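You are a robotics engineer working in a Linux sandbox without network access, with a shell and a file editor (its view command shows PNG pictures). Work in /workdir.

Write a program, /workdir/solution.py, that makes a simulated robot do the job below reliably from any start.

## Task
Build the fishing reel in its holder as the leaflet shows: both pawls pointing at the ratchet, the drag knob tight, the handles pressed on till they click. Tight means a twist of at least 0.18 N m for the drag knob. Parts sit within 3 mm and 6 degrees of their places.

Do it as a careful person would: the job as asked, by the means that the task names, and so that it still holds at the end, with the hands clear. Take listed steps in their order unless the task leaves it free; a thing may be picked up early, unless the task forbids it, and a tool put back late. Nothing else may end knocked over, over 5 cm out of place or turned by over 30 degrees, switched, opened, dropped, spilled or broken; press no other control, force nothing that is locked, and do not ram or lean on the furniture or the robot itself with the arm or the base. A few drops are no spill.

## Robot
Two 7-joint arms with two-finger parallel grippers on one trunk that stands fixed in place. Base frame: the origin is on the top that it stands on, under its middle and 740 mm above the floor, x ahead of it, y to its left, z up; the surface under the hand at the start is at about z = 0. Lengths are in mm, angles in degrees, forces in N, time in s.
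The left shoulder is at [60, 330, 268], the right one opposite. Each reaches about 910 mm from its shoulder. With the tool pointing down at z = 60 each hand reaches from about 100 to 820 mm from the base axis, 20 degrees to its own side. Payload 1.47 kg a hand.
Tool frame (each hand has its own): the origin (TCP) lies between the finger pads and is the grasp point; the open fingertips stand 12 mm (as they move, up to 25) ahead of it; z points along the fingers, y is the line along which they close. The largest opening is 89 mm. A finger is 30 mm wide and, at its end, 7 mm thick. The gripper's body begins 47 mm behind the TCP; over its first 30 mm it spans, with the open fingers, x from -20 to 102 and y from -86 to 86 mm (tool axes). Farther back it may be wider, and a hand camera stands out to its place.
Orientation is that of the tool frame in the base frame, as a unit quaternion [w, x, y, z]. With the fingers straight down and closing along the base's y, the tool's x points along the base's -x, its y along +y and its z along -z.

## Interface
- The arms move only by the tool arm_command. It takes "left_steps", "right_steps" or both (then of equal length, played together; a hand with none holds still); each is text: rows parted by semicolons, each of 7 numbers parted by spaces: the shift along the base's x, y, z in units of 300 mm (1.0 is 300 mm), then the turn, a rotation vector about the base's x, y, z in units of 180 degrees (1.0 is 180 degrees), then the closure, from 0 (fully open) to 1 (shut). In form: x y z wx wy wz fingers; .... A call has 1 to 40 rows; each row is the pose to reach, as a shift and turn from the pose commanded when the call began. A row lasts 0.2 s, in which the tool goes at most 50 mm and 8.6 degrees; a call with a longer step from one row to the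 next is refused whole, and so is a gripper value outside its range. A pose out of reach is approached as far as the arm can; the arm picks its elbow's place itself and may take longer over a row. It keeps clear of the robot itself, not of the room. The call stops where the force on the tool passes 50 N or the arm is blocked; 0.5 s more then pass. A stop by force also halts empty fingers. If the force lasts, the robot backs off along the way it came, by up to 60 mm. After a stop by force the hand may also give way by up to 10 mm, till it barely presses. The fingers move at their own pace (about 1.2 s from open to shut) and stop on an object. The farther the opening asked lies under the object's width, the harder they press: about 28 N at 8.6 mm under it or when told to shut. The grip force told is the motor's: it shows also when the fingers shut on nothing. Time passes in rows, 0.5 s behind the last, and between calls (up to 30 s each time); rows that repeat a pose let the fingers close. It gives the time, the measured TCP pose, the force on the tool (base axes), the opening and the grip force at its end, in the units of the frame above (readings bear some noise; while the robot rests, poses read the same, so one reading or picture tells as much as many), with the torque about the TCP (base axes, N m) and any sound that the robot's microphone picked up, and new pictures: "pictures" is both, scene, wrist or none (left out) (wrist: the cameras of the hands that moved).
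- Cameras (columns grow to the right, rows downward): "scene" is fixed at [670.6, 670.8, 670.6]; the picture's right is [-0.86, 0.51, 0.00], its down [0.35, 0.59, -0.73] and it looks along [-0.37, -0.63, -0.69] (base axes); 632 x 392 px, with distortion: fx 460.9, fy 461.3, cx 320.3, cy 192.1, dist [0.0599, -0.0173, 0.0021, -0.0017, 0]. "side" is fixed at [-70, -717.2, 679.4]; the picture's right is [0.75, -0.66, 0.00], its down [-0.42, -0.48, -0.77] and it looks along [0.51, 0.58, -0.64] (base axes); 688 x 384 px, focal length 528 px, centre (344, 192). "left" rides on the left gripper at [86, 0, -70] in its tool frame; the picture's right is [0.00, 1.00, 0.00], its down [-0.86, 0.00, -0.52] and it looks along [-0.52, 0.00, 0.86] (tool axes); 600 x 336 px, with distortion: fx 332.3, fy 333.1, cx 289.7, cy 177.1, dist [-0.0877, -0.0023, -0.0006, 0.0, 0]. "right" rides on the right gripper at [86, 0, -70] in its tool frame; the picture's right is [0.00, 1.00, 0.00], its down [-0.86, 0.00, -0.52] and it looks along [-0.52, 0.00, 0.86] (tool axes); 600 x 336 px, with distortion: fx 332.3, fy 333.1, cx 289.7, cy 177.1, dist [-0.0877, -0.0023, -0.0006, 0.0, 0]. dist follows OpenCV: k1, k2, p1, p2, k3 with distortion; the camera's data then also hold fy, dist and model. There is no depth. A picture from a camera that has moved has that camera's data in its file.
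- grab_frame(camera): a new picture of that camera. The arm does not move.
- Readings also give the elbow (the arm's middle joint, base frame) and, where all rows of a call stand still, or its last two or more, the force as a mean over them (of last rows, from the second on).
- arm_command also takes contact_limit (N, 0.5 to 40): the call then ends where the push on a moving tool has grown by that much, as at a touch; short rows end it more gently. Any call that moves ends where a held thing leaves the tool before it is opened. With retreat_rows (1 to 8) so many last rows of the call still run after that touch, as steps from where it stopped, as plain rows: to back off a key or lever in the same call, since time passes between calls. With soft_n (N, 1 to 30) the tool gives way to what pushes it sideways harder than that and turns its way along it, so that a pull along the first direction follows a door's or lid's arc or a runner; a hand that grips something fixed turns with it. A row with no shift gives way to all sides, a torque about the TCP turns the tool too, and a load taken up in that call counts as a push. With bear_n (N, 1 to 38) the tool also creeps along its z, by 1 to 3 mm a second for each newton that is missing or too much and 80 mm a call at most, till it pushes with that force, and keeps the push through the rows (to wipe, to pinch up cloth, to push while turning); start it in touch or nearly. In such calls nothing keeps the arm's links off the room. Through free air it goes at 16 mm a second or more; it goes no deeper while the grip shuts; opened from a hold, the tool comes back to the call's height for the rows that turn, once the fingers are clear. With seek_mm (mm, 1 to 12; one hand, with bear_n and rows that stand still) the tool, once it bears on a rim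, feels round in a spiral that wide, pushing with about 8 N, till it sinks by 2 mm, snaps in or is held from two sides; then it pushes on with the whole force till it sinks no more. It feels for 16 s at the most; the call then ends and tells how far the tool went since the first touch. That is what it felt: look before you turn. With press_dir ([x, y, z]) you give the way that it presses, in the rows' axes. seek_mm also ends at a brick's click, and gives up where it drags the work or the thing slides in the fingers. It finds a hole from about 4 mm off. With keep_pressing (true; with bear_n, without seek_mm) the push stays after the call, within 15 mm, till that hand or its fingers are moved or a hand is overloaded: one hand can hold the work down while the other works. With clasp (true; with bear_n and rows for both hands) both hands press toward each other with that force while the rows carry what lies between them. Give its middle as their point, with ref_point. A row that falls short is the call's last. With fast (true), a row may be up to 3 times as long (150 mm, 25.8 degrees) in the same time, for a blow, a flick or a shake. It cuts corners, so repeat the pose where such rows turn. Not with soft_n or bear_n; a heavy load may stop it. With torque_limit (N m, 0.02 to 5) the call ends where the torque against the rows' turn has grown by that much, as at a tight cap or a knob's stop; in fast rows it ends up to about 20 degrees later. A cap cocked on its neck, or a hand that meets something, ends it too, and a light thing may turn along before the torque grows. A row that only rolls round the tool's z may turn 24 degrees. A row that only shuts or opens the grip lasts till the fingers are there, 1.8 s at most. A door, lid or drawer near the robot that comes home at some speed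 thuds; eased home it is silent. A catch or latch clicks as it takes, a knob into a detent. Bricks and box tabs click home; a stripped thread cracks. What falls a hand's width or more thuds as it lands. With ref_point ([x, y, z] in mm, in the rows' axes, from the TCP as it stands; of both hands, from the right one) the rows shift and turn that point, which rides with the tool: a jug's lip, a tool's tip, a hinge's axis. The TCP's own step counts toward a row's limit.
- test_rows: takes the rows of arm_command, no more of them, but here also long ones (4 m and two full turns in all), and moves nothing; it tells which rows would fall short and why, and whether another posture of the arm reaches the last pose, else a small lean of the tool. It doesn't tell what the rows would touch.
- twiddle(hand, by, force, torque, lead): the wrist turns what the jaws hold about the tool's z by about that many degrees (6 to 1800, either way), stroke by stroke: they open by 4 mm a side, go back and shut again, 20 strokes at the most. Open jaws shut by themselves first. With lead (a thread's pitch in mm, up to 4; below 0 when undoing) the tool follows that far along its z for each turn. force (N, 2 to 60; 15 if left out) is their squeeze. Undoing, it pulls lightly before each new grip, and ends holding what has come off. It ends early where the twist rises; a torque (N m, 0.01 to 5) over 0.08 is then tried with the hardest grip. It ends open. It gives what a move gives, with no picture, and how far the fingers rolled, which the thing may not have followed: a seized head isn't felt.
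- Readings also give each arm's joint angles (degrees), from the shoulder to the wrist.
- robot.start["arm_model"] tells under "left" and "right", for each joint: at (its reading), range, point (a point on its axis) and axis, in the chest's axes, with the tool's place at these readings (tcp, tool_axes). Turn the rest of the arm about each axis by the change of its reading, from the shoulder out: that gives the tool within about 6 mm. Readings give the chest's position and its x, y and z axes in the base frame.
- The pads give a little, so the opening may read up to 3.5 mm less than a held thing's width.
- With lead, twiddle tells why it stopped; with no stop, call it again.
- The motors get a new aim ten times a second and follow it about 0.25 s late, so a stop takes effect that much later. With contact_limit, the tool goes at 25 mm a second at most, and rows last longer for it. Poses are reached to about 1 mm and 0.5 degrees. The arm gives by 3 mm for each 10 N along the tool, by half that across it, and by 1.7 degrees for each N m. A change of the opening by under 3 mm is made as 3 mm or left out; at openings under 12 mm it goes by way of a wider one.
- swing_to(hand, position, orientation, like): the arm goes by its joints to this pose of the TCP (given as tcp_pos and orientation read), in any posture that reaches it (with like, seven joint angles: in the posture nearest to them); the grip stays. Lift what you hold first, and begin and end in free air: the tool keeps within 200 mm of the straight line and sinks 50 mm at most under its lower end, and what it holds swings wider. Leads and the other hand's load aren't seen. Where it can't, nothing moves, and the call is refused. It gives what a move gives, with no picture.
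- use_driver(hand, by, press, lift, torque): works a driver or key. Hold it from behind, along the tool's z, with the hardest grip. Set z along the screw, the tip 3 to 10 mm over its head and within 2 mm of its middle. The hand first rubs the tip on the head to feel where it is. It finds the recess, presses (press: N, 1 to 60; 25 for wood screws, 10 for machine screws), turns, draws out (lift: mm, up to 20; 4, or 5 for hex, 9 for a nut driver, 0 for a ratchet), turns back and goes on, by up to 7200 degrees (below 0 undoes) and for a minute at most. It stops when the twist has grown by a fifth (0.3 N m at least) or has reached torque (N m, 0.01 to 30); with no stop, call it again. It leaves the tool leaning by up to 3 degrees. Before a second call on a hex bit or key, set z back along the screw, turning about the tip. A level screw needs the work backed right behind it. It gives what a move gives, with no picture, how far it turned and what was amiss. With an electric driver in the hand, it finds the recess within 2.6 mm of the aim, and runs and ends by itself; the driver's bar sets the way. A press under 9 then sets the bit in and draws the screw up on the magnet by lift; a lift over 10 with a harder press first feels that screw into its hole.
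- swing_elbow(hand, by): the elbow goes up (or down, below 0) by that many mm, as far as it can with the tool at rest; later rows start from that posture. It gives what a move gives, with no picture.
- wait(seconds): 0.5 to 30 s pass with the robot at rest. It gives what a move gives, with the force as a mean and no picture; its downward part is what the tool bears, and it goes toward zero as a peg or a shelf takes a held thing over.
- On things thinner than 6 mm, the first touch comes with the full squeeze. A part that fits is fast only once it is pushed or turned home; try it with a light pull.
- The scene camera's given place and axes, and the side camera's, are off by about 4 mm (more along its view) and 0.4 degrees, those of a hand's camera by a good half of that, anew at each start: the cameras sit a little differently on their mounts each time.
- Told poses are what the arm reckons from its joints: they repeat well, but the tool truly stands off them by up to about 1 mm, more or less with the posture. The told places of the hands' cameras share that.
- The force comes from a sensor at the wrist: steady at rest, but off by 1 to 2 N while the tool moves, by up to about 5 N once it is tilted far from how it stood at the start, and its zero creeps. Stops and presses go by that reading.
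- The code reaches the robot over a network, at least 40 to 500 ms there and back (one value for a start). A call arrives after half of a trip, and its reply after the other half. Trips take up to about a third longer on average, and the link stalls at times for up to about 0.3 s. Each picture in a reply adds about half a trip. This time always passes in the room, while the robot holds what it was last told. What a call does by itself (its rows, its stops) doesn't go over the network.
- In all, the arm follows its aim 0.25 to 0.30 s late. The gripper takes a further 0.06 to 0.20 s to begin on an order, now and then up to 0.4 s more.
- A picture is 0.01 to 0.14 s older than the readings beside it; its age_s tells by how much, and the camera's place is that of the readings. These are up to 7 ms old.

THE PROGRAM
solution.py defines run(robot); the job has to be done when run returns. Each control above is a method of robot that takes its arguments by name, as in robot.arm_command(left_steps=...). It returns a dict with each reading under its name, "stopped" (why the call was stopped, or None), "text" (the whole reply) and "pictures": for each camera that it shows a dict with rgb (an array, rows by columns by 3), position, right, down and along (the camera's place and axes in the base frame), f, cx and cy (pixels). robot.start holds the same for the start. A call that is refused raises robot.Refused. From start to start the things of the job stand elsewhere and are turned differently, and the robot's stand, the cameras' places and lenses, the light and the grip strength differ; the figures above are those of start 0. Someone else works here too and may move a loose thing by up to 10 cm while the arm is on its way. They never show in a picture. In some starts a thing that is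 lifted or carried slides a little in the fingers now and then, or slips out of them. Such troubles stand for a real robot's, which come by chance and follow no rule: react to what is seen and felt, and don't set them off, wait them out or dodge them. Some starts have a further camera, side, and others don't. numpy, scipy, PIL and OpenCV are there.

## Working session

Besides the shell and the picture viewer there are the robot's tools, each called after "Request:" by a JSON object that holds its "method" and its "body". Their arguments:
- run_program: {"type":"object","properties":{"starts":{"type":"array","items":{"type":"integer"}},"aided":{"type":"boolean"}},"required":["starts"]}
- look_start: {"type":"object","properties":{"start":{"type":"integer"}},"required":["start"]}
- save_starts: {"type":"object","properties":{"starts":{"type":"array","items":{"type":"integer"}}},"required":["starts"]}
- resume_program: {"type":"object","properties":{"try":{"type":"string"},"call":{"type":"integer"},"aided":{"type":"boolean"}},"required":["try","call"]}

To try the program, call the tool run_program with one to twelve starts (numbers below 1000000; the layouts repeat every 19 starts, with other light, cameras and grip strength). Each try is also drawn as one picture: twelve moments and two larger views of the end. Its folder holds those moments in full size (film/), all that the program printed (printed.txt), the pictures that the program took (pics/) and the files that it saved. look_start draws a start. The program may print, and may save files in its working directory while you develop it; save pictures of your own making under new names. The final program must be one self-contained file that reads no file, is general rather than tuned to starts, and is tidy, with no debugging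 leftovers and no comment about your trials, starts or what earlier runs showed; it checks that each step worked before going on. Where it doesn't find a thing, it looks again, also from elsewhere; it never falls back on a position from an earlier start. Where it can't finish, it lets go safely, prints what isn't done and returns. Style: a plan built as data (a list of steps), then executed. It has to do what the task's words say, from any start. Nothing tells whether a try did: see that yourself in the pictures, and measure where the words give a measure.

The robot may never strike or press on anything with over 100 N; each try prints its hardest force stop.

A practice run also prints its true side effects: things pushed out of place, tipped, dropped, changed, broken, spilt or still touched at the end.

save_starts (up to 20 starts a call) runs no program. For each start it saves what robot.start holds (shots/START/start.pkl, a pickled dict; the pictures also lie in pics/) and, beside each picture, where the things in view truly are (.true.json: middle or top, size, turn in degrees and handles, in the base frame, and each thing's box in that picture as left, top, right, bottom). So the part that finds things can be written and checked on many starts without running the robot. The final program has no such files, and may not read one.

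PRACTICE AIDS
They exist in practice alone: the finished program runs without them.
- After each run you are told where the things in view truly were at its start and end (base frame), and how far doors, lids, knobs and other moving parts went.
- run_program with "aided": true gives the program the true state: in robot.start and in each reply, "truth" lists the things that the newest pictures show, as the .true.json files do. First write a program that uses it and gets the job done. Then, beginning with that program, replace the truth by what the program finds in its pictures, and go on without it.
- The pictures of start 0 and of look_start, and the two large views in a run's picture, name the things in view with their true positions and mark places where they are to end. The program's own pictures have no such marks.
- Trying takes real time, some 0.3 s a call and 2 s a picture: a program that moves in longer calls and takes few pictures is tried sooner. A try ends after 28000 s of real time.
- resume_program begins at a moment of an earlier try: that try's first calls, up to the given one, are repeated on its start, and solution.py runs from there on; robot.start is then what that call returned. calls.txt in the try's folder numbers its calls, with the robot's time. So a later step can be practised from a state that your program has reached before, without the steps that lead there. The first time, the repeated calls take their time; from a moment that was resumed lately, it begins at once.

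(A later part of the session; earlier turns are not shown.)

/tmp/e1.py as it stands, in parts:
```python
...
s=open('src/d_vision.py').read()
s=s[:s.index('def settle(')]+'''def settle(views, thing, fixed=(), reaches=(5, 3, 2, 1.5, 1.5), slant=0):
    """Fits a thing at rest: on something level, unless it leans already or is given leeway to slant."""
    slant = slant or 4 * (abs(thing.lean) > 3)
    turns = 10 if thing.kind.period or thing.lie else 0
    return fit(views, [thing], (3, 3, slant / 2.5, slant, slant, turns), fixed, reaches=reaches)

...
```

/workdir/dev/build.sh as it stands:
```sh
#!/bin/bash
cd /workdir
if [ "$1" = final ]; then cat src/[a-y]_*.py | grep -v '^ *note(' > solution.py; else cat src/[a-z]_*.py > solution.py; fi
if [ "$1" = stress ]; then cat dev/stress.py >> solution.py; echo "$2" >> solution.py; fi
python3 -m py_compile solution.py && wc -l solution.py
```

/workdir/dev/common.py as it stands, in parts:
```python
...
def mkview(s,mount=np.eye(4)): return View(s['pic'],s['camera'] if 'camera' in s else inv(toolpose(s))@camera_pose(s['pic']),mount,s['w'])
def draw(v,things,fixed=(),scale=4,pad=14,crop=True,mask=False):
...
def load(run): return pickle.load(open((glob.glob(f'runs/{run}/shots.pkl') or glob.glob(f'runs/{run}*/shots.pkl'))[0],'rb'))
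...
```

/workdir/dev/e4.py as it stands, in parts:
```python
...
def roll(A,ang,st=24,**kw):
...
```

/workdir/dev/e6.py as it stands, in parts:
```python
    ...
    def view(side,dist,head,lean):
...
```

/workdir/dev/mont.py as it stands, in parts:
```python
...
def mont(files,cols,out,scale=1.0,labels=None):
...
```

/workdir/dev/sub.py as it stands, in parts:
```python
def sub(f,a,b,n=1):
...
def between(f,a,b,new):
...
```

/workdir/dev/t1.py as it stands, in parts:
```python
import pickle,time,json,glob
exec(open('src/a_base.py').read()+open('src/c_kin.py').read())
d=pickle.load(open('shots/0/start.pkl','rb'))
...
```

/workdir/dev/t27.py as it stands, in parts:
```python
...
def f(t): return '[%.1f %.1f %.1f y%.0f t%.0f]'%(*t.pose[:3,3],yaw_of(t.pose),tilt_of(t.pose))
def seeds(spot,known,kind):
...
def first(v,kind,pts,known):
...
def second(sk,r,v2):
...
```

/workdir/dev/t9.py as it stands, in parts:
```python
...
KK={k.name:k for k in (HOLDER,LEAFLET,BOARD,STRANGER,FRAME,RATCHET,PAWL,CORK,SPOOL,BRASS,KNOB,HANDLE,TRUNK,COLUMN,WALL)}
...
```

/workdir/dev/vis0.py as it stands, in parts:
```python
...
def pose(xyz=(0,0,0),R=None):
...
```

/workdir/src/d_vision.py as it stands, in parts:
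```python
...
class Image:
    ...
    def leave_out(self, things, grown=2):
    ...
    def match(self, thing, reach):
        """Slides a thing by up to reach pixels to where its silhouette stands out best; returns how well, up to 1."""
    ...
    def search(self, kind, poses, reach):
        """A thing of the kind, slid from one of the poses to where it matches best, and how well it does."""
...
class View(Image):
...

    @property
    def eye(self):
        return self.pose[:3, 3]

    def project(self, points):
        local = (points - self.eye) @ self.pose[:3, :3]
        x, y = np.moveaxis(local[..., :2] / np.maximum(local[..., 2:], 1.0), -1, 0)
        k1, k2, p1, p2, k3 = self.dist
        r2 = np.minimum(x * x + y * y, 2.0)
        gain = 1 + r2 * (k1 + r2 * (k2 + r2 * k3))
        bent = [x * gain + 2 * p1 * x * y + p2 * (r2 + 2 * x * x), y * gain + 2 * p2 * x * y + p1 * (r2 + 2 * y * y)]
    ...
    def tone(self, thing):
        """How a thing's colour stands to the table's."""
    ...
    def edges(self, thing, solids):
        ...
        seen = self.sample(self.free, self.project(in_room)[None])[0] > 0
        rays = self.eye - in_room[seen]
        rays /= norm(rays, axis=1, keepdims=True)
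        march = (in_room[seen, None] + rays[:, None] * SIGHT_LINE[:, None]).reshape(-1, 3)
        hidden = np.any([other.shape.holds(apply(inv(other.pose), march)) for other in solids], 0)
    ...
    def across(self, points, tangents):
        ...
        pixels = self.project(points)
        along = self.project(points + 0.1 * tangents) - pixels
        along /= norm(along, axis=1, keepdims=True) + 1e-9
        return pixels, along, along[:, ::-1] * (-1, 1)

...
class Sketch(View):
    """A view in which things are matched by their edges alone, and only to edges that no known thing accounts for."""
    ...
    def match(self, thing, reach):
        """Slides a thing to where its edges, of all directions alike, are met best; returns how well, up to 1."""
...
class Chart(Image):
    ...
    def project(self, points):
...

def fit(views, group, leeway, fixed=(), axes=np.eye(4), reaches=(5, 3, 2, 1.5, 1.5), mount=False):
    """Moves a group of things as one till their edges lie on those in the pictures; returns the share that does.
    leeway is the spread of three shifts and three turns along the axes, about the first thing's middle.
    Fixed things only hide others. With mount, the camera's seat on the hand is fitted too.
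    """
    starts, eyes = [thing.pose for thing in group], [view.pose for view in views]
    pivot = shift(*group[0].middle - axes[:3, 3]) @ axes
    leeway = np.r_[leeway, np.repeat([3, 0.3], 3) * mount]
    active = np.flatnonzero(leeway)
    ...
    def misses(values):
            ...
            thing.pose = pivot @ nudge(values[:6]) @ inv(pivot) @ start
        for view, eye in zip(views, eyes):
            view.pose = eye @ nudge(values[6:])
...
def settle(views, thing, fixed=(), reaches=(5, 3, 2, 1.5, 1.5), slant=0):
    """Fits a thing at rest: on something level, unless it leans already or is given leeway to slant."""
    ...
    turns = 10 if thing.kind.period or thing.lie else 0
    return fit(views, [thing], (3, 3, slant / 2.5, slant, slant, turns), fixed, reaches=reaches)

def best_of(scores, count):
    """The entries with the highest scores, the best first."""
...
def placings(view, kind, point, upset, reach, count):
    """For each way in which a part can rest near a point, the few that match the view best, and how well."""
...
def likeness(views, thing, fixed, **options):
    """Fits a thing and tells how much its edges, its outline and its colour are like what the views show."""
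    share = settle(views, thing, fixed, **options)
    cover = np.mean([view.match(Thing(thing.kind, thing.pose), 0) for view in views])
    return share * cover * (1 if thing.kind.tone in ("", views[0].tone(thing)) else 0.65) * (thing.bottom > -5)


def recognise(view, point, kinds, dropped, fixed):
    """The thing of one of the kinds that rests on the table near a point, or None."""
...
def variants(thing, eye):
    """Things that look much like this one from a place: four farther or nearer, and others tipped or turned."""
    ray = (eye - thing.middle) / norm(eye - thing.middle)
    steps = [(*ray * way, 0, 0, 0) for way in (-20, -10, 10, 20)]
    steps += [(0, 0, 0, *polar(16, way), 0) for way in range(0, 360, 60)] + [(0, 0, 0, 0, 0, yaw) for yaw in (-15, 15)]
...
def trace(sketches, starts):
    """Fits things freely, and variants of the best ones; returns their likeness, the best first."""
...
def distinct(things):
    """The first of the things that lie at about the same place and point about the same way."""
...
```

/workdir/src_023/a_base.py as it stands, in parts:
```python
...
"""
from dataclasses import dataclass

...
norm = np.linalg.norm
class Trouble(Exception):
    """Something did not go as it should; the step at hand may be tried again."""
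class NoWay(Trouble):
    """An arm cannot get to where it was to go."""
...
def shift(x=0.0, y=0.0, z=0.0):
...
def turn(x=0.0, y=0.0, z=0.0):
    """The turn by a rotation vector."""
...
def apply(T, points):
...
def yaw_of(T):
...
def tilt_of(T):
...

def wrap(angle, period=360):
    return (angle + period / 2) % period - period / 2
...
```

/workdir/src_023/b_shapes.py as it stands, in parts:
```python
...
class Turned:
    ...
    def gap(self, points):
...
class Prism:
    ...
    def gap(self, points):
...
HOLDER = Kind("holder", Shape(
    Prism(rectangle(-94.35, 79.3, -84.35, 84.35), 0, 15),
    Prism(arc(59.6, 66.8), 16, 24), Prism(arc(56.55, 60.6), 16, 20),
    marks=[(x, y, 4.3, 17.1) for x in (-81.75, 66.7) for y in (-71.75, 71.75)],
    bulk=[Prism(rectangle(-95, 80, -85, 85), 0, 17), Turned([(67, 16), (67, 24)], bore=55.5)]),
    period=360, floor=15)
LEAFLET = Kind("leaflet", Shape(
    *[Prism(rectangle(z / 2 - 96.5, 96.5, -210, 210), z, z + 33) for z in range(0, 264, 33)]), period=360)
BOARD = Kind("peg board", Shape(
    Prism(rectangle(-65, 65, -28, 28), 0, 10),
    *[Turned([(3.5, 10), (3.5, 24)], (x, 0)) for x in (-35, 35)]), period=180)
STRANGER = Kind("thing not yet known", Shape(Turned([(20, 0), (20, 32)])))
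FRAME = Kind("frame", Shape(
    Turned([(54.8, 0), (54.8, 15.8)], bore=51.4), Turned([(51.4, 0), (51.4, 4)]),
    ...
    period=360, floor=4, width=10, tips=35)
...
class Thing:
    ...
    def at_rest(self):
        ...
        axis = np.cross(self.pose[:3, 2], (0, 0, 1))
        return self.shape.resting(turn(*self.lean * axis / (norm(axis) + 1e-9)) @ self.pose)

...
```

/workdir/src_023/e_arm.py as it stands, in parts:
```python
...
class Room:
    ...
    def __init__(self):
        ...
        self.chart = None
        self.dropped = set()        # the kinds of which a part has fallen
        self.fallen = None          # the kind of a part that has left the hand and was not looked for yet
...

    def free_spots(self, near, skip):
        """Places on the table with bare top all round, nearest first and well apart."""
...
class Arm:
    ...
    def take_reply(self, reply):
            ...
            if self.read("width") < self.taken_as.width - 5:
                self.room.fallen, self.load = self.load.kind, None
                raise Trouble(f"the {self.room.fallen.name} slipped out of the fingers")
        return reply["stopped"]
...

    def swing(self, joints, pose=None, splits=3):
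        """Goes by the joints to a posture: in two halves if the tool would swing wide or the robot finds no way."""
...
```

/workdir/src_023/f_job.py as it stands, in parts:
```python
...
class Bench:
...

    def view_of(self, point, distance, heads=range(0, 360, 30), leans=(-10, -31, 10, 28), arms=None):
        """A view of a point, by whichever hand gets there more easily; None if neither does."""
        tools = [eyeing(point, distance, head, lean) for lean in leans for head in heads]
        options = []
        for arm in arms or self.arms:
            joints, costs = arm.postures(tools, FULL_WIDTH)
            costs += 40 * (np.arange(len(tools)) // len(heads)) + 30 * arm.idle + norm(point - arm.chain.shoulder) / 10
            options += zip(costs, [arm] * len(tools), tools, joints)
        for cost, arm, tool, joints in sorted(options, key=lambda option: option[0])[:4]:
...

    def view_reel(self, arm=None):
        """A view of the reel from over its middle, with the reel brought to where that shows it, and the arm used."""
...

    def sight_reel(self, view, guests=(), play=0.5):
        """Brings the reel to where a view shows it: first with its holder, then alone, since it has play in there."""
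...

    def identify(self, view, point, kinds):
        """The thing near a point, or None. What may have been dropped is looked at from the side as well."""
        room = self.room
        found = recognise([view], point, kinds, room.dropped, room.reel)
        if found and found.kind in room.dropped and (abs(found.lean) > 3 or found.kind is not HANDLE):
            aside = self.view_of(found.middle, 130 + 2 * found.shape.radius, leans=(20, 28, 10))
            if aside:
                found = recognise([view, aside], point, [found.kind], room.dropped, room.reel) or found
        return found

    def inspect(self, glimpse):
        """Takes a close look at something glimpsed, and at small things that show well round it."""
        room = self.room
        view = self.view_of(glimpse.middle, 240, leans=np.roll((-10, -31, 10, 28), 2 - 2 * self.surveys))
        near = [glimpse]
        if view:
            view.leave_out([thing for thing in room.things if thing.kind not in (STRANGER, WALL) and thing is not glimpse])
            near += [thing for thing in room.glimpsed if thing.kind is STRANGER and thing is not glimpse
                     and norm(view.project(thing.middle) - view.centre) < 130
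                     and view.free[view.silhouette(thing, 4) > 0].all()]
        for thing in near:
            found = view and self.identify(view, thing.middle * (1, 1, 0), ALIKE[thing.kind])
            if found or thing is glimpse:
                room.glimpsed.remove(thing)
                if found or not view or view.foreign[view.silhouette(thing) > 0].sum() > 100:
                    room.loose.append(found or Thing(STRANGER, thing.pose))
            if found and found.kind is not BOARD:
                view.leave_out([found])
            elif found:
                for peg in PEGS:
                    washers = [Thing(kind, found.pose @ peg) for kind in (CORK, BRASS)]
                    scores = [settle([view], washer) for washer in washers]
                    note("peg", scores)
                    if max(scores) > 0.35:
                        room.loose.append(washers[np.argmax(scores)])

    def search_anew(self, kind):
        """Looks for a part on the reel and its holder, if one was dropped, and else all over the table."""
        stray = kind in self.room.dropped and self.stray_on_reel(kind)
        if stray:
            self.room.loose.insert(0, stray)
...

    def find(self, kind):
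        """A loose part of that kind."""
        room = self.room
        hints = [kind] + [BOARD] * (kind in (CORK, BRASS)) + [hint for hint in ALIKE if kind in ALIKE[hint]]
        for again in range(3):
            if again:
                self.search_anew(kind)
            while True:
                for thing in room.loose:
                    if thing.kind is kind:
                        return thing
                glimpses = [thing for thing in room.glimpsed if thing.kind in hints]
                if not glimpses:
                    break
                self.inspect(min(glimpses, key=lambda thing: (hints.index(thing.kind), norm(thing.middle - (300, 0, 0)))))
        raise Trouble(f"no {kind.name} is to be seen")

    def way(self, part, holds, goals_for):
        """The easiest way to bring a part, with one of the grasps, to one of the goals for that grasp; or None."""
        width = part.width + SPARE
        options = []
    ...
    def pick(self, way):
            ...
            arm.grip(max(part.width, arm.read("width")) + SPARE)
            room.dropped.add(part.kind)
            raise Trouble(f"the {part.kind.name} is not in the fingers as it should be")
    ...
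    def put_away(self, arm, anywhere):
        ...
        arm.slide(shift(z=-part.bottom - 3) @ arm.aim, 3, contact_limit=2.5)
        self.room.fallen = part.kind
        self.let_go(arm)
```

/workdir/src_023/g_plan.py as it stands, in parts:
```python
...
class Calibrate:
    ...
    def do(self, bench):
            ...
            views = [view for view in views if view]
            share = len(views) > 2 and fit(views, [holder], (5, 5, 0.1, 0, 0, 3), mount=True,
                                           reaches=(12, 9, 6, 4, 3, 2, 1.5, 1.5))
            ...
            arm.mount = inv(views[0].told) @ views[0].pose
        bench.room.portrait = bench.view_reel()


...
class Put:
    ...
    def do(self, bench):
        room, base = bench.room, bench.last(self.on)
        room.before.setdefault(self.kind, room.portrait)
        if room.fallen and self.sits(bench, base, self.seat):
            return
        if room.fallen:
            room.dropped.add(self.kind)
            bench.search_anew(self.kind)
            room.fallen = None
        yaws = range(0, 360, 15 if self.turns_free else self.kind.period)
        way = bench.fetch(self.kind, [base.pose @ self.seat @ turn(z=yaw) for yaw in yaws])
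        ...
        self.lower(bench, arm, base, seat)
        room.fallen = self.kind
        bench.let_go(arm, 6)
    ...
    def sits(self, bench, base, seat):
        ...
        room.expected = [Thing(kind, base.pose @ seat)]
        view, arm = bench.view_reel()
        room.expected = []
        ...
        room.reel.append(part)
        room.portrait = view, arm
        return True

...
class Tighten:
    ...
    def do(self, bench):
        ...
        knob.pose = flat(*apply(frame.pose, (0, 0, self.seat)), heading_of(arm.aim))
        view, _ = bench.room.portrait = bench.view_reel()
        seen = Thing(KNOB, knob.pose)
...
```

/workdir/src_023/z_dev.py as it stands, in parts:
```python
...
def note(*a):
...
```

```bash
cd /workdir && cat > dev/t28.py <<'EOF'
exec(open('dev/t27.py').read().rsplit("if __name__",1)[0])
ims=[]
for run,i,j,kind,spot in [('023_start42',89,90,PAWL,(369,-150)),('023_start42',91,92,PAWL,(216,278)),('023_start48',73,74,PAWL,(186,310)),('022_start28',76,77,PAWL,(281,50)),('020_start6',38,None,RATCHET,(376,50))]:
    S=load(run);v=mkview(S[i],S[i]['mount']);reel=[Thing(KK[n],p) for n,p in S[i]['reel']];t0=time.time()
    sk,r=first(v,kind,[np.r_[spot,4]],reel)
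    print(run,[(f(t),round(float(r[t]),2)) for t in distinct(r)[:3]],round(time.time()-t0))
    ims.append(cv2.resize(draw(v,[next(iter(r))],reel,3),(300,300)))
    if j:
        v2=mkview(S[j],S[j]['mount']);r=second(sk,r,v2)
        print('   two',[(f(t),round(float(r[t]),2)) for t in distinct(r)[:3]],round(time.time()-t0))
        ims.append(cv2.resize(draw(v2,[next(iter(r))],reel,3),(300,300)))
mont(ims,5,'/tmp/m.png',1)
EOF
python3 dev/t28.py
cat > dev/t29.py <<'EOF'
exec(open('dev/t27.py').read().rsplit("if __name__",1)[0])
# false positives: calibration view pairs round the empty holder
for run in sys.argv[1:]:
    S=load(run);i,j=[(10,14),(15,19)][int(run[-1])%2];m=[s['mount'] for s in S[25:] if s['side']==S[i]['side']][0]
    reel=[Thing(KK[n],p) for n,p in S[22]['reel'][:1]];v,v2=mkview(S[i],m),mkview(S[j],m)
    for w in (v,v2): w.leave_out([Thing(KK[n],p) for n,p in S[i]['things'] if KK[n] in (LEAFLET,TRUNK,COLUMN)])
    for kind in SMALL:
        sk,r=first(v,kind,seeds(reel[0].middle+(0,60*(-1)**len(kind.name),0),reel,kind),reel);a=next(iter(r));r2=second(sk,r,v2);b=next(iter(r2))
        near=min([(round(norm(Thing(KK[n],p).middle[:2]-b.middle[:2])),n[:9]) for s in S for n,p in s['things'] if KK[n] is not STRANGER and KK[n] is not HOLDER and norm(p[:2,3]-reel[0].pose[:2,3])>60])
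        print(run[9:],kind.name[:6],f(a),round(r[a],2),f(b),round(r2[b],2),near,flush=True)
EOF
(python3 dev/t29.py 022_start20 022_start23 022_start25 > /tmp/a.txt & python3 dev/t29.py 022_start29 022_start30 022_start36 > /tmp/b.txt; wait); cat /tmp/a.txt /tmp/b.txt
```

```text
023_start42 [('[367.0 -155.8 8.0 y127 t84]', 0.64), ('[376.3 -148.7 10.0 y129 t93]', 0.52), ('[376.8 -149.2 10.5 y-51 t93]', 0.38)] 3
   two [('[366.1 -154.3 5.5 y127 t84]', 0.63), ('[376.6 -148.1 10.0 y114 t98]', 0.61), ('[376.4 -148.6 10.1 y-49 t94]', 0.35)] 8
023_start42 [('[218.5 275.4 3.2 y66 t1]', 0.73), ('[218.3 275.5 2.8 y-179 t1]', 0.56), ('[218.7 275.2 15.3 y46 t179]', 0.55)] 2
   two [('[218.2 275.6 3.0 y65 t0]', 0.71), ('[218.0 275.7 2.5 y175 t0]', 0.53), ('[218.1 275.7 14.6 y47 t180]', 0.51)] 7
023_start48 [('[185.0 310.4 5.3 y-89 t6]', 0.88), ('[186.1 310.5 16.2 y-89 t174]', 0.78), ('[185.4 310.1 4.9 y-149 t5]', 0.58)] 2
   two [('[185.3 310.1 1.0 y-91 t2]', 0.77), ('[185.9 310.2 13.1 y-90 t177]', 0.6), ('[185.5 310.1 1.0 y-152 t1]', 0.6)] 7
022_start28 [('[282.3 56.4 9.3 y-18 t96]', 0.72), ('[278.0 45.0 9.4 y-20 t84]', 0.49), ('[278.2 45.2 8.8 y158 t82]', 0.46)] 3
   two [('[281.8 56.7 7.6 y-17 t94]', 0.59), ('[281.7 56.6 7.7 y158 t93]', 0.54), ('[277.9 45.3 7.4 y-18 t85]', 0.42)] 8
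020_start6 [('[376.0 53.4 26.9 y144 t93]', 0.21), ('[370.5 56.5 20.2 y164 t90]', 0.01), ('[370.5 59.2 17.0 y-169 t180]', 0.0)] 2
20 ratche [317.7 -235.7 39.7 y-172 t86] 0.16 [369.5 -306.0 16.9 y169 t64] 0.18 (57, 'spool')
20 pawl [247.6 -190.2 37.5 y-116 t84] 0.23 [263.1 -225.9 9.0 y-105 t91] 0.17 (150, 'spool')
20 cork w [329.3 -272.9 31.4 y-10 t45] 0.31 [247.2 -233.3 5.3 y-2 t18] 0.17 (147, 'spool')
20 brass  [257.9 -196.4 33.9 y-2 t9] 0.18 [251.1 -226.1 3.0 y-2 t12] 0.16 (151, 'spool')
20 drag k [246.3 -232.4 -0.8 y28 t1] 0.74 [246.1 -232.4 -1.0 y28 t1] 0.8 (148, 'spool')
20 handle [251.9 -190.7 45.8 y168 t135] 0.13 [241.1 -217.4 12.7 y-152 t112] 0.12 (153, 'spool')
23 ratche [355.3 41.3 41.7 y177 t94] 0.16 [369.5 52.1 27.6 y174 t87] 0.06 (122, 'brass was')
23 pawl [465.2 148.6 5.1 y44 t105] 0.24 [457.2 126.0 9.8 y82 t15] 0.17 (4, 'brass was')
23 cork w [324.4 -6.4 5.4 y4 t30] 0.07 [440.3 -15.9 -1.6 y0 t9] 0.1 (146, 'brass was')
23 brass  [458.8 127.5 19.9 y15 t0] 0.69 [458.9 127.9 19.5 y15 t0] 0.71 (2, 'brass was')
23 drag k [363.8 51.6 13.1 y100 t86] 0.33 [363.7 61.4 11.3 y103 t86] 0.12 (122, 'brass was')
23 handle [476.6 139.2 12.0 y-17 t95] 0.22 [463.4 111.1 21.4 y42 t88] 0.23 (7, 'brass was')
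25 ratche [369.8 133.8 56.4 y178 t86] 0.19 [367.4 156.0 20.6 y138 t87] 0.06 (61, 'pawl')
25 pawl [281.4 245.0 0.1 y176 t2] 0.78 [281.1 245.6 -0.5 y175 t2] 0.79 (1, 'pawl')
25 cork w [439.4 -17.3 3.6 y-15 t3] 0.06 [439.4 -17.3 3.6 y-15 t3] 0.06 (117, 'drag knob')
25 brass  [464.6 209.9 19.6 y0 t1] 0.68 [464.6 209.9 19.6 y0 t1] 0.72 (1, 'brass was')
25 drag k [364.7 165.9 17.9 y175 t86] 0.27 [364.4 175.6 14.3 y-179 t86] 0.1 (44, 'pawl')
25 handle [459.9 180.4 31.3 y-0 t92] 0.26 [464.3 211.3 8.2 y1 t29] 0.18 (6, 'brass was')
29 ratche [368.6 63.5 24.7 y160 t86] 0.23 [368.6 63.5 24.7 y160 t86] 0.1 (112, 'spool')
29 pawl [361.0 103.3 10.0 y-87 t90] 0.37 [371.9 85.4 24.5 y90 t85] 0.18 (94, 'spool')
29 cork w [439.6 -23.0 1.3 y-1 t14] 0.06 [439.9 -26.1 1.7 y15 t15] 0.11 (158, 'brass was')
29 brass  [461.8 129.4 20.3 y-15 t1] 0.66 [461.8 129.3 20.4 y-30 t1] 0.72 (1, 'brass was')
29 drag k [358.4 73.2 29.2 y-113 t94] 0.4 [358.7 66.6 33.9 y-101 t94] 0.21 (111, 'spool')
29 handle [285.9 108.3 34.1 y166 t93] 0.26 [463.2 109.7 24.1 y-75 t92] 0.2 (9, 'brass was')
30 ratche [356.6 -353.8 18.2 y-157 t94] 0.18 [367.5 -255.5 20.7 y-168 t86] 0.07 (75, 'handle')
30 pawl [450.1 -232.4 46.6 y-60 t97] 0.21 [463.8 -261.3 14.9 y-61 t96] 0.1 (72, 'handle')
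30 cork w [467.0 -267.6 13.0 y0 t22] 0.19 [469.5 -276.5 5.0 y0 t17] 0.14 (63, 'handle')
30 brass  [452.5 -238.0 46.3 y1 t29] 0.24 [468.3 -268.7 8.6 y0 t10] 0.11 (65, 'handle')
30 drag k [467.9 -275.7 -0.0 y22 t1] 0.73 [467.9 -275.9 -0.3 y22 t1] 0.69 (61, 'handle')
30 handle [467.8 -238.6 38.6 y39 t101] 0.16 [477.7 -260.8 9.8 y93 t92] 0.1 (65, 'handle')
36 ratche [411.7 -179.2 29.2 y-151 t115] 0.3 [413.6 -193.0 16.0 y-140 t116] 0.22 (54, 'spool')
36 pawl [360.2 -136.4 27.6 y-92 t93] 0.27 [359.7 -149.1 18.6 y-94 t95] 0.13 (80, 'spool')
36 cork w [506.7 -131.3 8.1 y-0 t16] 0.19 [506.7 -131.3 8.1 y-0 t16] 0.1 (11, 'drag knob')
36 brass  [372.2 -141.9 20.2 y0 t12] 0.06 [371.3 -153.1 6.8 y-1 t19] 0.03 (75, 'spool')
36 drag k [419.6 -172.3 34.9 y-159 t78] 0.37 [423.7 -193.6 15.6 y-152 t78] 0.2 (48, 'spool')
36 handle [361.5 -120.5 47.4 y119 t95] 0.15 [360.5 -134.9 31.9 y120 t95] 0.07 (93, 'spool')
```

View /tmp/m.png

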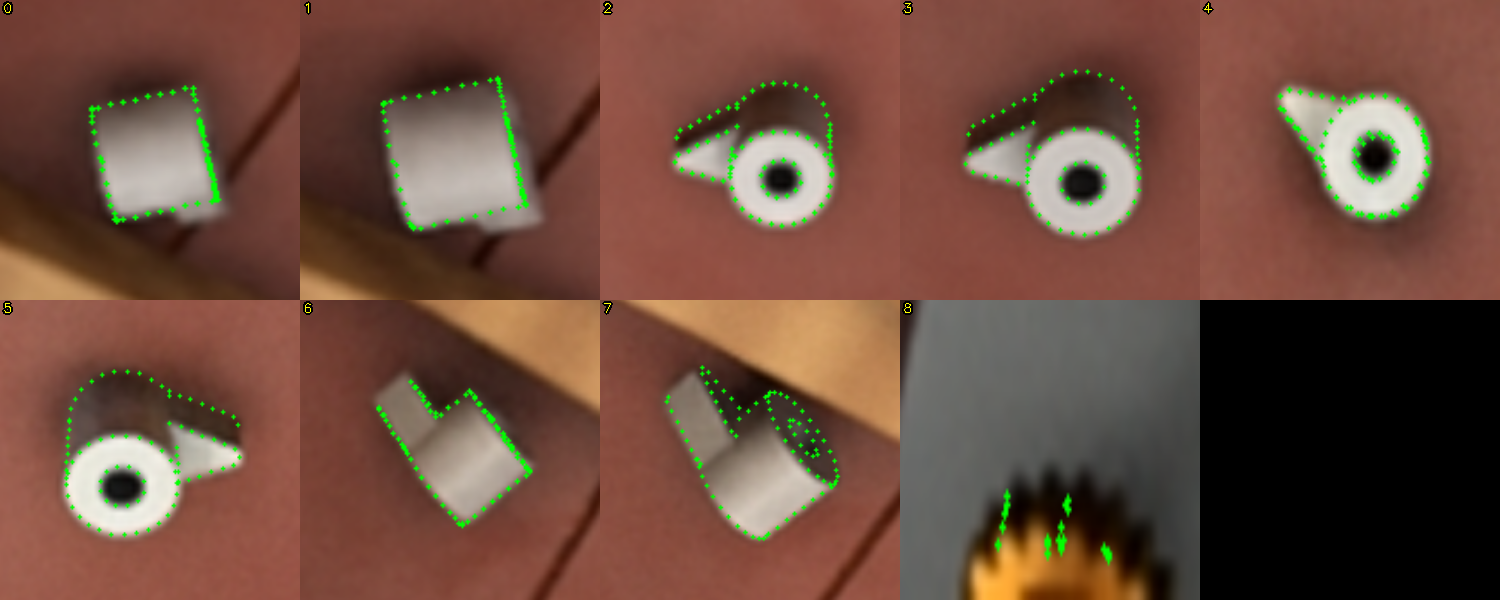

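```bash
cd /workdir && cat > dev/t30.py <<'EOF'
exec(open('dev/t27.py').read().rsplit("if __name__",1)[0])
import re,collections
D=collections.defaultdict(list)
for run in sys.argv[1:]:
    S=load(run);L=open(f'runs/{run}/log.txt').readlines();rec=[];seen=set()
    for l in L:
        m=re.search(r'#(\d+) c\d+ recognise \[(.*?)\] \[\[([a-z ]+)\[(\S+) (\S+) (\S+)',l)
        if m: rec.append((int(m[1]),m[3],np.array([m[4],m[5]],float)))
        m=re.search(r'#(\d+) c\d+ pick look ([a-z ]+)\[(\S+) (\S+) (\S+) y(\S+) t(\S+)\]',l)
        if m and m[2] not in seen and m[2] not in('frame','spool'):
            seen.add(m[2]);p=np.array(m.groups()[2:5],float);kind=KK[m[2]]
            c=[r for r in rec if r[1]==m[2] and norm(r[2]-p[:2])<5] or [r for r in rec if r[1]=='peg board']
            if not c: continue
            i,j=c[-1][0],int(m[1]);reel=[Thing(KK[n],q) for n,q in S[i]['reel']]
            v,v2=mkview(S[i],S[i]['mount']),mkview(S[j],S[j]['mount'])
            sk,r=first(v,kind,[p*(1,1,0)+(12,-15,4)],reel);a=next(iter(r));r2=second(sk,r,v2);b,*o=distinct(r2)
            D[m[2]].append('%.2f/%.2f(%.2f) d%.1f,%.1f t%.0f'%(r[a],r2[b],r2[o[0]] if o else 0,norm((b.pose[:3,3]-p)[:2]),b.pose[2,3]-p[2],tilt_of(b.pose)))
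for k,v in D.items(): print(k[:5],' | '.join(v))
EOF
(python3 dev/t30.py 022_start20 022_start23 022_start25 022_start32 > /tmp/a.txt & python3 dev/t30.py 022_start29 022_start30 022_start36 022_start37 > /tmp/b.txt; wait); sort /tmp/a.txt /tmp/b.txt
```

```text
brass 0.91/0.76(0.00) d0.9,-1.1 t4 | 0.80/0.69(0.35) d0.2,0.0 t1 | 0.94/0.79(0.00) d0.3,0.5 t1 | 0.85/0.71(0.00) d1.3,0.5 t13
brass 0.92/0.77(0.00) d0.1,-0.1 t3 | 0.88/0.75(0.00) d0.5,-0.8 t3 | 0.91/0.73(0.00) d0.5,-0.7 t3 | 0.95/0.79(0.00) d1.0,-1.1 t6
cork  0.53/0.36(0.00) d1.8,1.6 t16 | 0.65/0.56(0.00) d0.3,0.1 t3 | 0.58/0.43(0.00) d1.5,1.9 t14 | 0.47/0.33(0.00) d1.6,1.5 t16
cork  0.57/0.42(0.00) d1.0,-2.0 t2 | 0.61/0.46(0.00) d1.2,0.7 t14 | 0.54/0.39(0.00) d0.1,0.1 t2 | 0.58/0.47(0.00) d0.2,-0.5 t1
drag  0.75/0.44(0.17) d5.0,1.2 t17 | 0.75/0.71(0.22) d0.1,0.6 t1 | 0.62/0.59(0.21) d0.2,0.2 t0 | 0.60/0.62(0.23) d0.5,-0.7 t1
drag  0.76/0.44(0.16) d4.3,1.8 t15 | 0.65/0.67(0.25) d0.5,1.2 t0 | 0.68/0.71(0.22) d0.2,0.7 t0 | 0.76/0.62(0.23) d0.2,-0.2 t2
handl 0.54/0.42(0.28) d0.4,6.7 t98 | 0.54/0.57(0.32) d1.2,-2.0 t90 | 0.51/0.51(0.37) d0.1,2.2 t93 | 0.48/0.42(0.28) d0.2,-0.2 t87
handl 0.65/0.52(0.34) d0.8,0.0 t83 | 0.61/0.38(0.23) d1.3,2.1 t89 | 0.69/0.60(0.36) d0.3,0.5 t93 | 0.56/0.60(0.31) d0.2,-0.4 t88
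pawl 0.84/0.75(0.58) d0.1,-0.1 t1 | 0.84/0.55(0.44) d0.7,-1.5 t1 | 0.81/0.71(0.55) d0.2,-0.3 t0 | 0.86/0.67(0.65) d3.2,-0.4 t14
pawl 0.92/0.78(0.65) d0.8,0.1 t4 | 0.78/0.69(0.53) d0.4,0.9 t0 | 0.85/0.72(0.58) d0.4,1.2 t1 | 0.66/0.58(0.47) d0.6,-1.0 t4
ratch 0.49/0.44(0.22) d0.3,-0.7 t1 | 0.45/0.34(0.19) d0.5,-1.4 t1 | 0.42/0.35(0.29) d2.1,1.6 t7 | 0.51/0.43(0.38) d0.2,-0.8 t2
ratch 0.51/0.46(0.23) d0.2,-0.5 t1 | 0.46/0.37(0.32) d1.2,1.9 t3 | 0.51/0.37(0.25) d1.3,2.1 t3 | 0.38/0.30(0.29) d4.5,19.2 t162
```

```bash
cd /workdir && cat > /tmp/e2.py <<'EOF'
exec(open('dev/sub.py').read())
sub('d_vision.py','reaches=(5, 3, 2, 1.5, 1.5), mount=False):','reaches=(5, 3, 2, 1.5, 1.5), unsure=(), play=(1, 0)):')
sub('d_vision.py',"Fixed things only hide others. With mount, the camera's seat on the hand is fitted too.","Fixed things only hide others. The cameras of unsure views are moved too, all alike, with that play in shift and turn.")
sub('d_vision.py','[view.pose for view in views]\n    pivot','[view.pose for view in unsure]\n    pivot')
sub('d_vision.py','np.repeat([3, 0.3], 3) * mount]','np.repeat(play, 3) * bool(unsure)]')
sub('d_vision.py','for view, eye in zip(views, eyes):','for view, eye in zip(unsure, eyes):')
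sub('d_vision.py','turns), fixed, reaches=reaches)','turns), fixed, reaches=reaches, unsure=views[1:])')
sub('d_vision.py','''    share = settle(views, thing, fixed, **options)
    cover = np.mean([view.match(Thing(thing.kind, thing.pose), 0) for view in views])
    return share * cover * (1 if thing.kind.tone in ("", views[0].tone(thing)) else 0.65) * (thing.bottom > -5)
''','''    views = [copy(view) for view in views]
    share = settle(views, thing, fixed, **options)
    cover = np.mean([view.match(Thing(thing.kind, thing.pose), 0) for view in views])
    likely = (thing.bottom > -5) * (1 - min(abs(thing.lean), 15) / 120)
    return share * cover * likely * (1 if thing.kind.tone in ("", views[0].tone(thing)) else 0.65)
''')
sub('a_base.py','from dataclasses import dataclass','from copy import copy\nfrom dataclasses import dataclass')
sub('g_plan.py','''(5, 5, 0.1, 0, 0, 3), mount=True,''','''(5, 5, 0.1, 0, 0, 3), unsure=views, play=(3, 0.3),''')
EOF
python3 /tmp/e2.py; (python3 dev/t30.py 022_start20 022_start23 022_start25 022_start32 > /tmp/a.txt & python3 dev/t30.py 022_start29 022_start30 022_start36 022_start37 > /tmp/b.txt; wait); sort /tmp/a.txt /tmp/b.txt
```

```text
brass 0.84/0.76(0.00) d0.1,2.2 t1 | 0.70/0.77(0.32) d0.7,0.1 t0 | 0.88/0.79(0.00) d0.3,0.5 t2 | 0.80/0.73(0.00) d0.3,2.5 t2
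brass 0.85/0.78(0.00) d0.3,1.0 t2 | 0.79/0.75(0.00) d0.5,-0.6 t2 | 0.82/0.76(0.00) d0.4,0.4 t1 | 0.88/0.80(0.00) d0.5,0.8 t1
cork  0.48/0.39(0.00) d1.0,-1.1 t2 | 0.62/0.54(0.00) d0.3,-0.7 t2 | 0.54/0.48(0.00) d0.6,-0.8 t1 | 0.41/0.34(0.00) d3.8,-6.5 t15
cork  0.49/0.43(0.00) d2.4,-2.2 t18 | 0.55/0.50(0.00) d1.2,-0.4 t12 | 0.48/0.39(0.00) d0.5,-1.1 t2 | 0.51/0.47(0.00) d0.6,-1.3 t2
drag  0.68/0.53(0.21) d5.8,-1.0 t18 | 0.68/0.75(0.22) d0.6,0.9 t0 | 0.55/0.59(0.20) d0.2,0.4 t1 | 0.55/0.62(0.23) d0.5,0.1 t1
drag  0.68/0.76(0.27) d0.7,0.7 t1 | 0.59/0.69(0.25) d0.5,0.7 t1 | 0.63/0.72(0.26) d0.4,1.0 t0 | 0.69/0.73(0.26) d0.6,0.5 t1
handl 0.53/0.53(0.35) d1.1,1.1 t91 | 0.54/0.57(0.31) d1.1,-1.7 t89 | 0.49/0.51(0.36) d0.6,0.2 t93 | 0.47/0.46(0.29) d0.6,-0.4 t87
handl 0.62/0.54(0.34) d1.2,-2.4 t83 | 0.58/0.59(0.34) d1.3,2.9 t90 | 0.63/0.63(0.41) d0.3,-0.2 t90 | 0.55/0.60(0.29) d0.2,-0.2 t88
pawl 0.78/0.74(0.58) d0.3,0.8 t1 | 0.84/0.82(0.62) d2.1,1.2 t1 | 0.80/0.73(0.56) d0.4,-0.6 t1 | 0.76/0.66(0.58) d0.3,1.0 t3
pawl 0.90/0.77(0.64) d0.4,3.4 t3 | 0.70/0.68(0.47) d0.1,-0.4 t0 | 0.76/0.72(0.57) d0.6,2.4 t1 | 0.63/0.59(0.47) d0.4,-0.8 t1
ratch 0.47/0.44(0.19) d0.4,-0.5 t1 | 0.44/0.43(0.19) d0.9,-1.6 t1 | 0.40/0.37(0.16) d1.1,0.4 t2 | 0.45/0.43(0.37) d0.9,-3.4 t2
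ratch 0.50/0.46(0.21) d0.6,0.0 t0 | 0.40/0.36(0.35) d1.0,3.0 t4 | 0.45/0.36(0.13) d1.5,0.4 t2 | 0.34/0.31(0.27) d2.0,11.2 t159
```

```bash
cd /workdir && sed -i 's|^            D\[m\[2\]\].append|            if abs(b.lean)>8 or norm(b.pose[:3,3]-p)>6: IM.extend(cv2.resize(draw(w,[b],reel,3),(250,250)) for w in (v,v2));print(run,m[2],i,j,S[i]["side"],S[j]["side"],round(np.degrees(np.arccos((v.eye-p)@(v2.eye-p)/norm(v.eye-p)/norm(v2.eye-p)))),norm(v.eye-p).round())\n&|; s|^D=collections|IM=[];&|' dev/t30.py && echo "mont(IM,6,'/tmp/m.png',1)" >> dev/t30.py && python3 dev/t30.py 022_start20 022_start23 022_start37 022_start32 022_start29 | head -8 | cut -c1-100
```

```text
022_start20 cork washer 45 46 left left 6 240.0
022_start23 cork washer 46 47 left left 7 234.0
022_start37 ratchet 31 32 left left 12 254.0
022_start37 cork washer 50 51 left left 11 237.0
022_start29 drag knob 28 74 left right 10 260.0
ratch 0.47/0.44(0.19) d0.4,-0.5 t1 | 0.44/0.43(0.19) d0.9,-1.6 t1 | 0.34/0.31(0.27) d2.0,11.2 t159 |
pawl 0.78/0.74(0.58) d0.3,0.8 t1 | 0.84/0.82(0.62) d2.1,1.2 t1 | 0.63/0.59(0.47) d0.4,-0.8 t1 | 0.76
cork  0.49/0.43(0.00) d2.4,-2.2 t18 | 0.55/0.50(0.00) d1.2,-0.4 t12 | 0.41/0.34(0.00) d3.8,-6.5 t15 
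```

View /tmp/m.png

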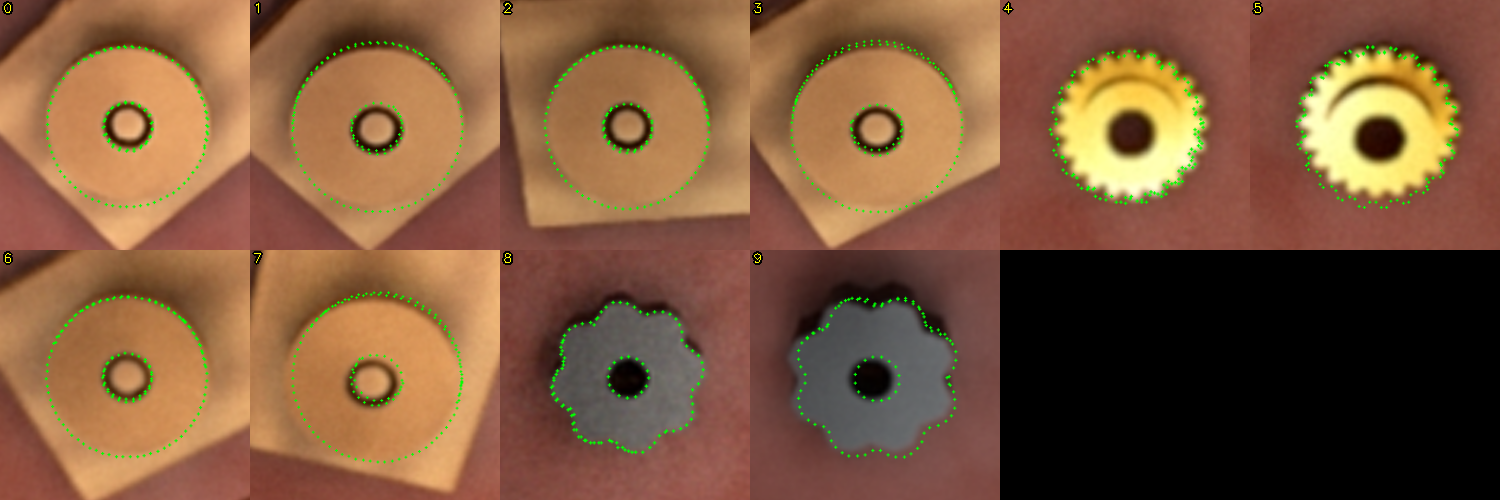

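```bash
cd /workdir && cat > /tmp/e3.py <<'EOF'
exec(open('dev/sub.py').read())
between('e_arm.py','        self.dropped = set()','    @property\n    def things','''        self.dropped = {}           # for each kind of which a part has fallen, the places where one did
        self.fallen = None          # a part that has left the hand and was not looked for yet

''')
sub('e_arm.py','''    def free_spots(self, near, skip):''','''    def note_fall(self, part):
        self.dropped.setdefault(part.kind, []).insert(0, part.middle * (1, 1, 0))

    def ledges(self, spot, step):
        """Points a step apart round a spot: on the table, and on the level faces of what stands there."""
        points = [spot * (1, 1, 0) + (x * step, y * step, 4) for x in range(-2, 3) for y in range(-2, 3)
                  if np.hypot(x, y) * step < 130]
        raised = [point + (0, 0, level) for point in points
                  for level in {20 * round((thing.pose[2, 3] + thing.kind.floor) / 20) for thing in self.things
                                if thing.kind.floor and thing.gap(np.r_[point[:2], thing.pose[2, 3]]) < 0.7 * step} if level]
        return points + raised

    def free_spots(self, near, skip):''')
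sub('e_arm.py','''                self.room.fallen, self.load = self.load.kind, None
                raise Trouble(f"the {self.room.fallen.name} slipped''','''                self.room.fallen, self.load = self.load, None
                raise Trouble(f"the {self.room.fallen.kind.name} slipped''')
sub('e_arm.py','splits=3):','splits=4):')
sub('b_shapes.py','''    @property
    def width(self):
        return (self.lie or self.kind).width
''','''    @property
    def width(self):
        return (self.lie or self.kind).width

    def level(self):
        """Takes out a lean that is too slight to be real, and a slight height over the table."""
        if abs(self.lean) < 4:
            rest = self.at_rest
            self.pose = shift(*self.middle[:2], (self.middle - apply(rest, self.shape.middle))[2] * (self.bottom > 3)) @ rest
''')
sub('f_job.py','''leans=(-10, -31, 10, 28), arms=None):
        """A view of a point, by whichever hand gets there more easily; None if neither does."""
        tools = [eyeing(point, distance, head, lean) for lean in leans for head in heads]
        options = []
        for arm in arms or self.arms:
            joints, costs = arm.postures(tools, FULL_WIDTH)
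            costs += 40 * (np.arange(len(tools)) // len(heads)) + 30 * arm.idle + norm(point - arm.chain.shoulder) / 10
''','''leans=(-10, -31, 10, 28), arms=None, after=None):
        """A view of a point, by whichever hand gets there more easily; None if neither does.

        After another view, it is taken from a clearly different side from which nothing hides the point.
        """
        tools = [eyeing(point, distance, head, lean) for lean in leans for head in heads]
        merits = 40.0 * (np.arange(len(tools)) // len(heads))
        if after:
            sights = unit(np.array([apply(tool, CAMERA) for tool in tools]) - point)
            lines = point + sights[:, None] * np.arange(12, 100, 4)[:, None]
            merits += 15 * np.maximum(45 - np.degrees(np.arccos(0.999 * sights @ unit(after.eye - point))), 0)
            merits += 40 * np.clip(6 - self.room.gap(lines, np.zeros(lines.shape[1])), 0, 9)
        options = []
        for arm in arms or self.arms:
            joints, costs = arm.postures(tools, FULL_WIDTH)
            costs += merits + 30 * arm.idle + norm(point - arm.chain.shoulder) / 10
''')
sub('f_job.py','merits = ','drawbacks = ');sub('f_job.py','merits +=','drawbacks +=',2);sub('f_job.py','+= merits','+= drawbacks')
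sub('a_base.py','def wrap(','''def unit(vectors):
    return vectors / (norm(vectors, axis=-1, keepdims=True) + 1e-9)


def wrap(''')
sub('b_shapes.py','turn(*self.lean * axis / (norm(axis) + 1e-9))','turn(*self.lean * unit(axis))')
sub('d_vision.py','''        rays = self.eye - in_room[seen]
        rays /= norm(rays, axis=1, keepdims=True)
''','''        rays = unit(self.eye - in_room[seen])
''')
sub('d_vision.py','''        along = self.project(points + 0.1 * tangents) - pixels
        along /= norm(along, axis=1, keepdims=True) + 1e-9
''','''        along = unit(self.project(points + 0.1 * tangents) - pixels)
''')
sub('d_vision.py','''    ray = (eye - thing.middle) / norm(eye - thing.middle)
    steps = [(*ray * way, 0, 0, 0)''','''    steps = [(*unit(eye - thing.middle) * way, 0, 0, 0)''')
between('f_job.py','    def view_reel(self','    def sight_reel','''    def view_reel(self):
        """A view of the reel from over its middle, with the reel brought to where that shows it."""
        holder = self.room.reel[0]
        view = self.view_of(apply(holder.pose, (0, 0, 40)), 215, [yaw_of(holder.pose)], [-12], self.busy_first()[:1])
        if not view:
            raise NoWay("the reel cannot be looked at")
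        self.sight_reel(view, self.room.expected)
        return view

''')
between('f_job.py','    def identify(self','    def inspect','''    def identify(self, view, point, kinds):
        """The thing on the table near a point, or None. What may have been dropped is looked at more closely."""
        found = recognise(view, point, kinds, self.room.dropped, self.room.reel)
        if found and found.kind in self.room.dropped and found.kind is not HANDLE:
            return self.track_down(found.kind, view, [found.middle * (1, 1, 0)]) or found
        return found

    def track_down(self, kind, view, points):
        """A part that lies in any way near one of the points, by its edges in that view and in a second one; or None."""
        known = [thing for thing in self.room.reel + self.room.loose if thing.kind is not STRANGER]
        sketch, covers = Sketch(view, known), {}
        for point in points:
            covers.update(placings(sketch, kind, point, True, int(40 + kind.shape.radius / 3), 3))
        scores = trace([sketch], best_of(covers, 24))
        guesses = [thing for thing in distinct(scores) if scores[thing] > 0.2][:6]
        while guesses:
            near = [thing for thing in guesses if norm(thing.middle - guesses[0].middle) < 45]
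            guesses = [thing for thing in guesses if thing not in near]
            found, score = near[0], scores[near[0]] - 0.15
            aside = self.view_of(found.middle, 150 + 2 * kind.shape.radius, leans=(10, -10, 25, -31), after=view)
            if aside:
                starts = [other for thing in near[:3] for other in [thing, *variants(thing, view.eye)[:4]]]
                (found, score), *_ = trace([sketch, Sketch(aside, known)], starts).items()
            if score > 0.27:
                found.level()
                note("tracked", found, score)
                return found
        return None

    def hunt(self, kind, spots):
        """Looks round one spot after the other for a part that may lie on or against anything; tells whether one does."""
        room, looked = self.room, []
        for spot in [spot * (1, 1, 0) for spot in spots]:
            if all(norm(spot - other) > 60 for other in looked):
                looked.append(spot)
                view = self.view_of(spot, 215 + kind.shape.radius, leans=np.roll((-20, -31, -10, 10), 1 - self.surveys))
                if not view:
                    continue
                view.leave_out([thing for thing in room.body + room.furniture + room.glimpsed
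                                if thing.kind not in (WALL, FRAME, SPOOL, BOARD)])
                found = self.track_down(kind, view, room.ledges(spot, 50 + kind.shape.radius / 2))
                if found:
                    room.loose = [found] + [thing for thing in room.loose if thing.kind is not STRANGER
                                            or norm(thing.middle - found.middle) > kind.shape.radius + 15]
                    return True
        return False

''')
between('f_job.py','    def search_anew(self','    def way(self','''    def find(self, kind):
        """A loose part of that kind: among those known or glimpsed, after a new survey, or hidden among other things."""
        room = self.room
        hints = [kind] + [BOARD] * (kind in (CORK, BRASS)) + [hint for hint in ALIKE if kind in ALIKE[hint]]
        for again in range(4):
            if again % 2:
                self.survey()
            elif again:
                self.hunt(kind, room.dropped.get(kind, []) + [thing.middle for thing in room.reel + room.glimpsed + room.loose])
            while True:
                for thing in room.loose:
                    if thing.kind is kind:
                        return thing
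                glimpses = [thing for thing in room.glimpsed if thing.kind in hints]
                if not glimpses:
                    break
                self.inspect(min(glimpses, key=lambda thing: (hints.index(thing.kind), norm(thing.middle - (300, 0, 0)))))
        raise Trouble(f"no {kind.name} is to be seen")

''')
sub('f_job.py','room.dropped.add(part.kind)','room.note_fall(part)')
sub('f_job.py','self.room.fallen = part.kind','self.room.fallen = part')
sub('g_plan.py','        bench.room.portrait = bench.view_reel()\n','')
sub('g_plan.py','''        room.before.setdefault(self.kind, room.portrait)
''','')
sub('g_plan.py','''            room.dropped.add(self.kind)
            bench.search_anew(self.kind)
            room.fallen = None
''','''            room.note_fall(room.fallen)
            if not bench.hunt(self.kind, room.dropped[self.kind][:1]):
                bench.survey()
            room.fallen = None
''')
sub('g_plan.py','room.fallen = self.kind','room.fallen = arm.load')
sub('g_plan.py','view, arm = bench.view_reel()','view = bench.view_reel()')
sub('g_plan.py','        room.portrait = view, arm\n','')
sub('g_plan.py','room.fallen = part.kind','room.fallen = part')
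sub('g_plan.py','view, _ = bench.room.portrait = bench.view_reel()','view = bench.view_reel()')
sub('b_shapes.py','for x in (-35, 35)]), period=180)','for x in (-35, 35)]), period=180, floor=10)')
EOF
python3 /tmp/e3.py && sed -i 's/splits=3):/splits=4):/' dev/stress.py && grep -n "portrait\|before\b\|search_anew\|fallen" src/*.py | cut -c1-140
```

```text
src/d_vision.py:158:        before, top, after = (slope[rows, best + k] for k in (-1, 0, 1))
src/d_vision.py:159:        offset = steps[best] + 0.5 * np.clip(0.5 * (before - after) / np.minimum(before - 2 * top + after, -1e-6), -1, 1
src/e_arm.py:22:        self.dropped = {}           # for each kind of which a part has fallen, the places where one did
src/e_arm.py:23:        self.fallen = None          # a part that has left the hand and was not looked for yet
src/e_arm.py:115:                self.room.fallen, self.load = self.load, None
src/e_arm.py:116:                raise Trouble(f"the {self.room.fallen.kind.name} slipped out of the fingers")
src/f_job.py:5:SPARE = 8       # by so much the fingers stand wider than a part before they take it and after they let go
src/f_job.py:340:        """Notes how the part sits in the fingers now: nearly as before, unless it has clearly slid or turned."""
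src/f_job.py:376:        """Lays the part that is held down as it lay before: on a free spot, or else gently on what is under the hand."""
src/f_job.py:387:        self.room.fallen = part
src/g_plan.py:56:        if room.fallen and self.sits(bench, base, self.seat):
src/g_plan.py:58:        if room.fallen:
src/g_plan.py:59:            room.note_fall(room.fallen)
src/g_plan.py:62:            room.fallen = None
src/g_plan.py:69:        room.fallen = arm.load
src/g_plan.py:102:        """Looks whether a part sits there as it should. If it is askew it counts as loose, and if it is absent as fallen.
src/g_plan.py:116:        room.fallen = None
src/g_plan.py:137:            room.fallen = part
```

```bash
cd /workdir && dev/build.sh stress 'CHANCE=.5; QUOTA={"frame":1,"ratchet":1,"pawl":2,"cork washer":1,"spool":1,"brass washer":1,"drag knob":1,"handle":1}' && cat > dev/t31.py <<'EOF'
exec(open('dev/t27.py').read().rsplit("if __name__",1)[0])
# smoke test of hunt with recorded views
S=load('023_start43');s=S[26]
class R: start=pickle.load(open('shots/5/start.pkl','rb'))
b=Bench(R);room=b.room
for n,p in s['things'][3:]:
    t=Thing(KK[n],p);(room.reel if t.kind is HOLDER else room.furniture if t.kind in(LEAFLET,WALL) else room.glimpsed).append(t)
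for a in b.arms:
    a.rise=lambda:0;a.grip=lambda w:0;a.go=lambda t,j:print('go',apply(t,CAMERA));a.look=lambda:mkview(s,s['mount'])
b.surveys=1;print(b.hunt(FRAME,[np.array([297,152,130.])]),f(room.loose[0]),len(room.ledges(np.array([297,152,0.]),58)))
EOF
python3 dev/t31.py
```

```text
1874 solution.py
go [285.2  131.56 301.42]
go [300.87 351.36 315.92]Traceback (most recent call last):
  File "/workdir/dev/t31.py", line 10, in <module>
    b.surveys=1;print(b.hunt(FRAME,[np.array([297,152,130.])]),f(room.loose[0]),len(room.ledges(np.array([297,152,0.]),58)))
                                                                 ~~~~~~~~~~^^^
IndexError: list index out of range
```

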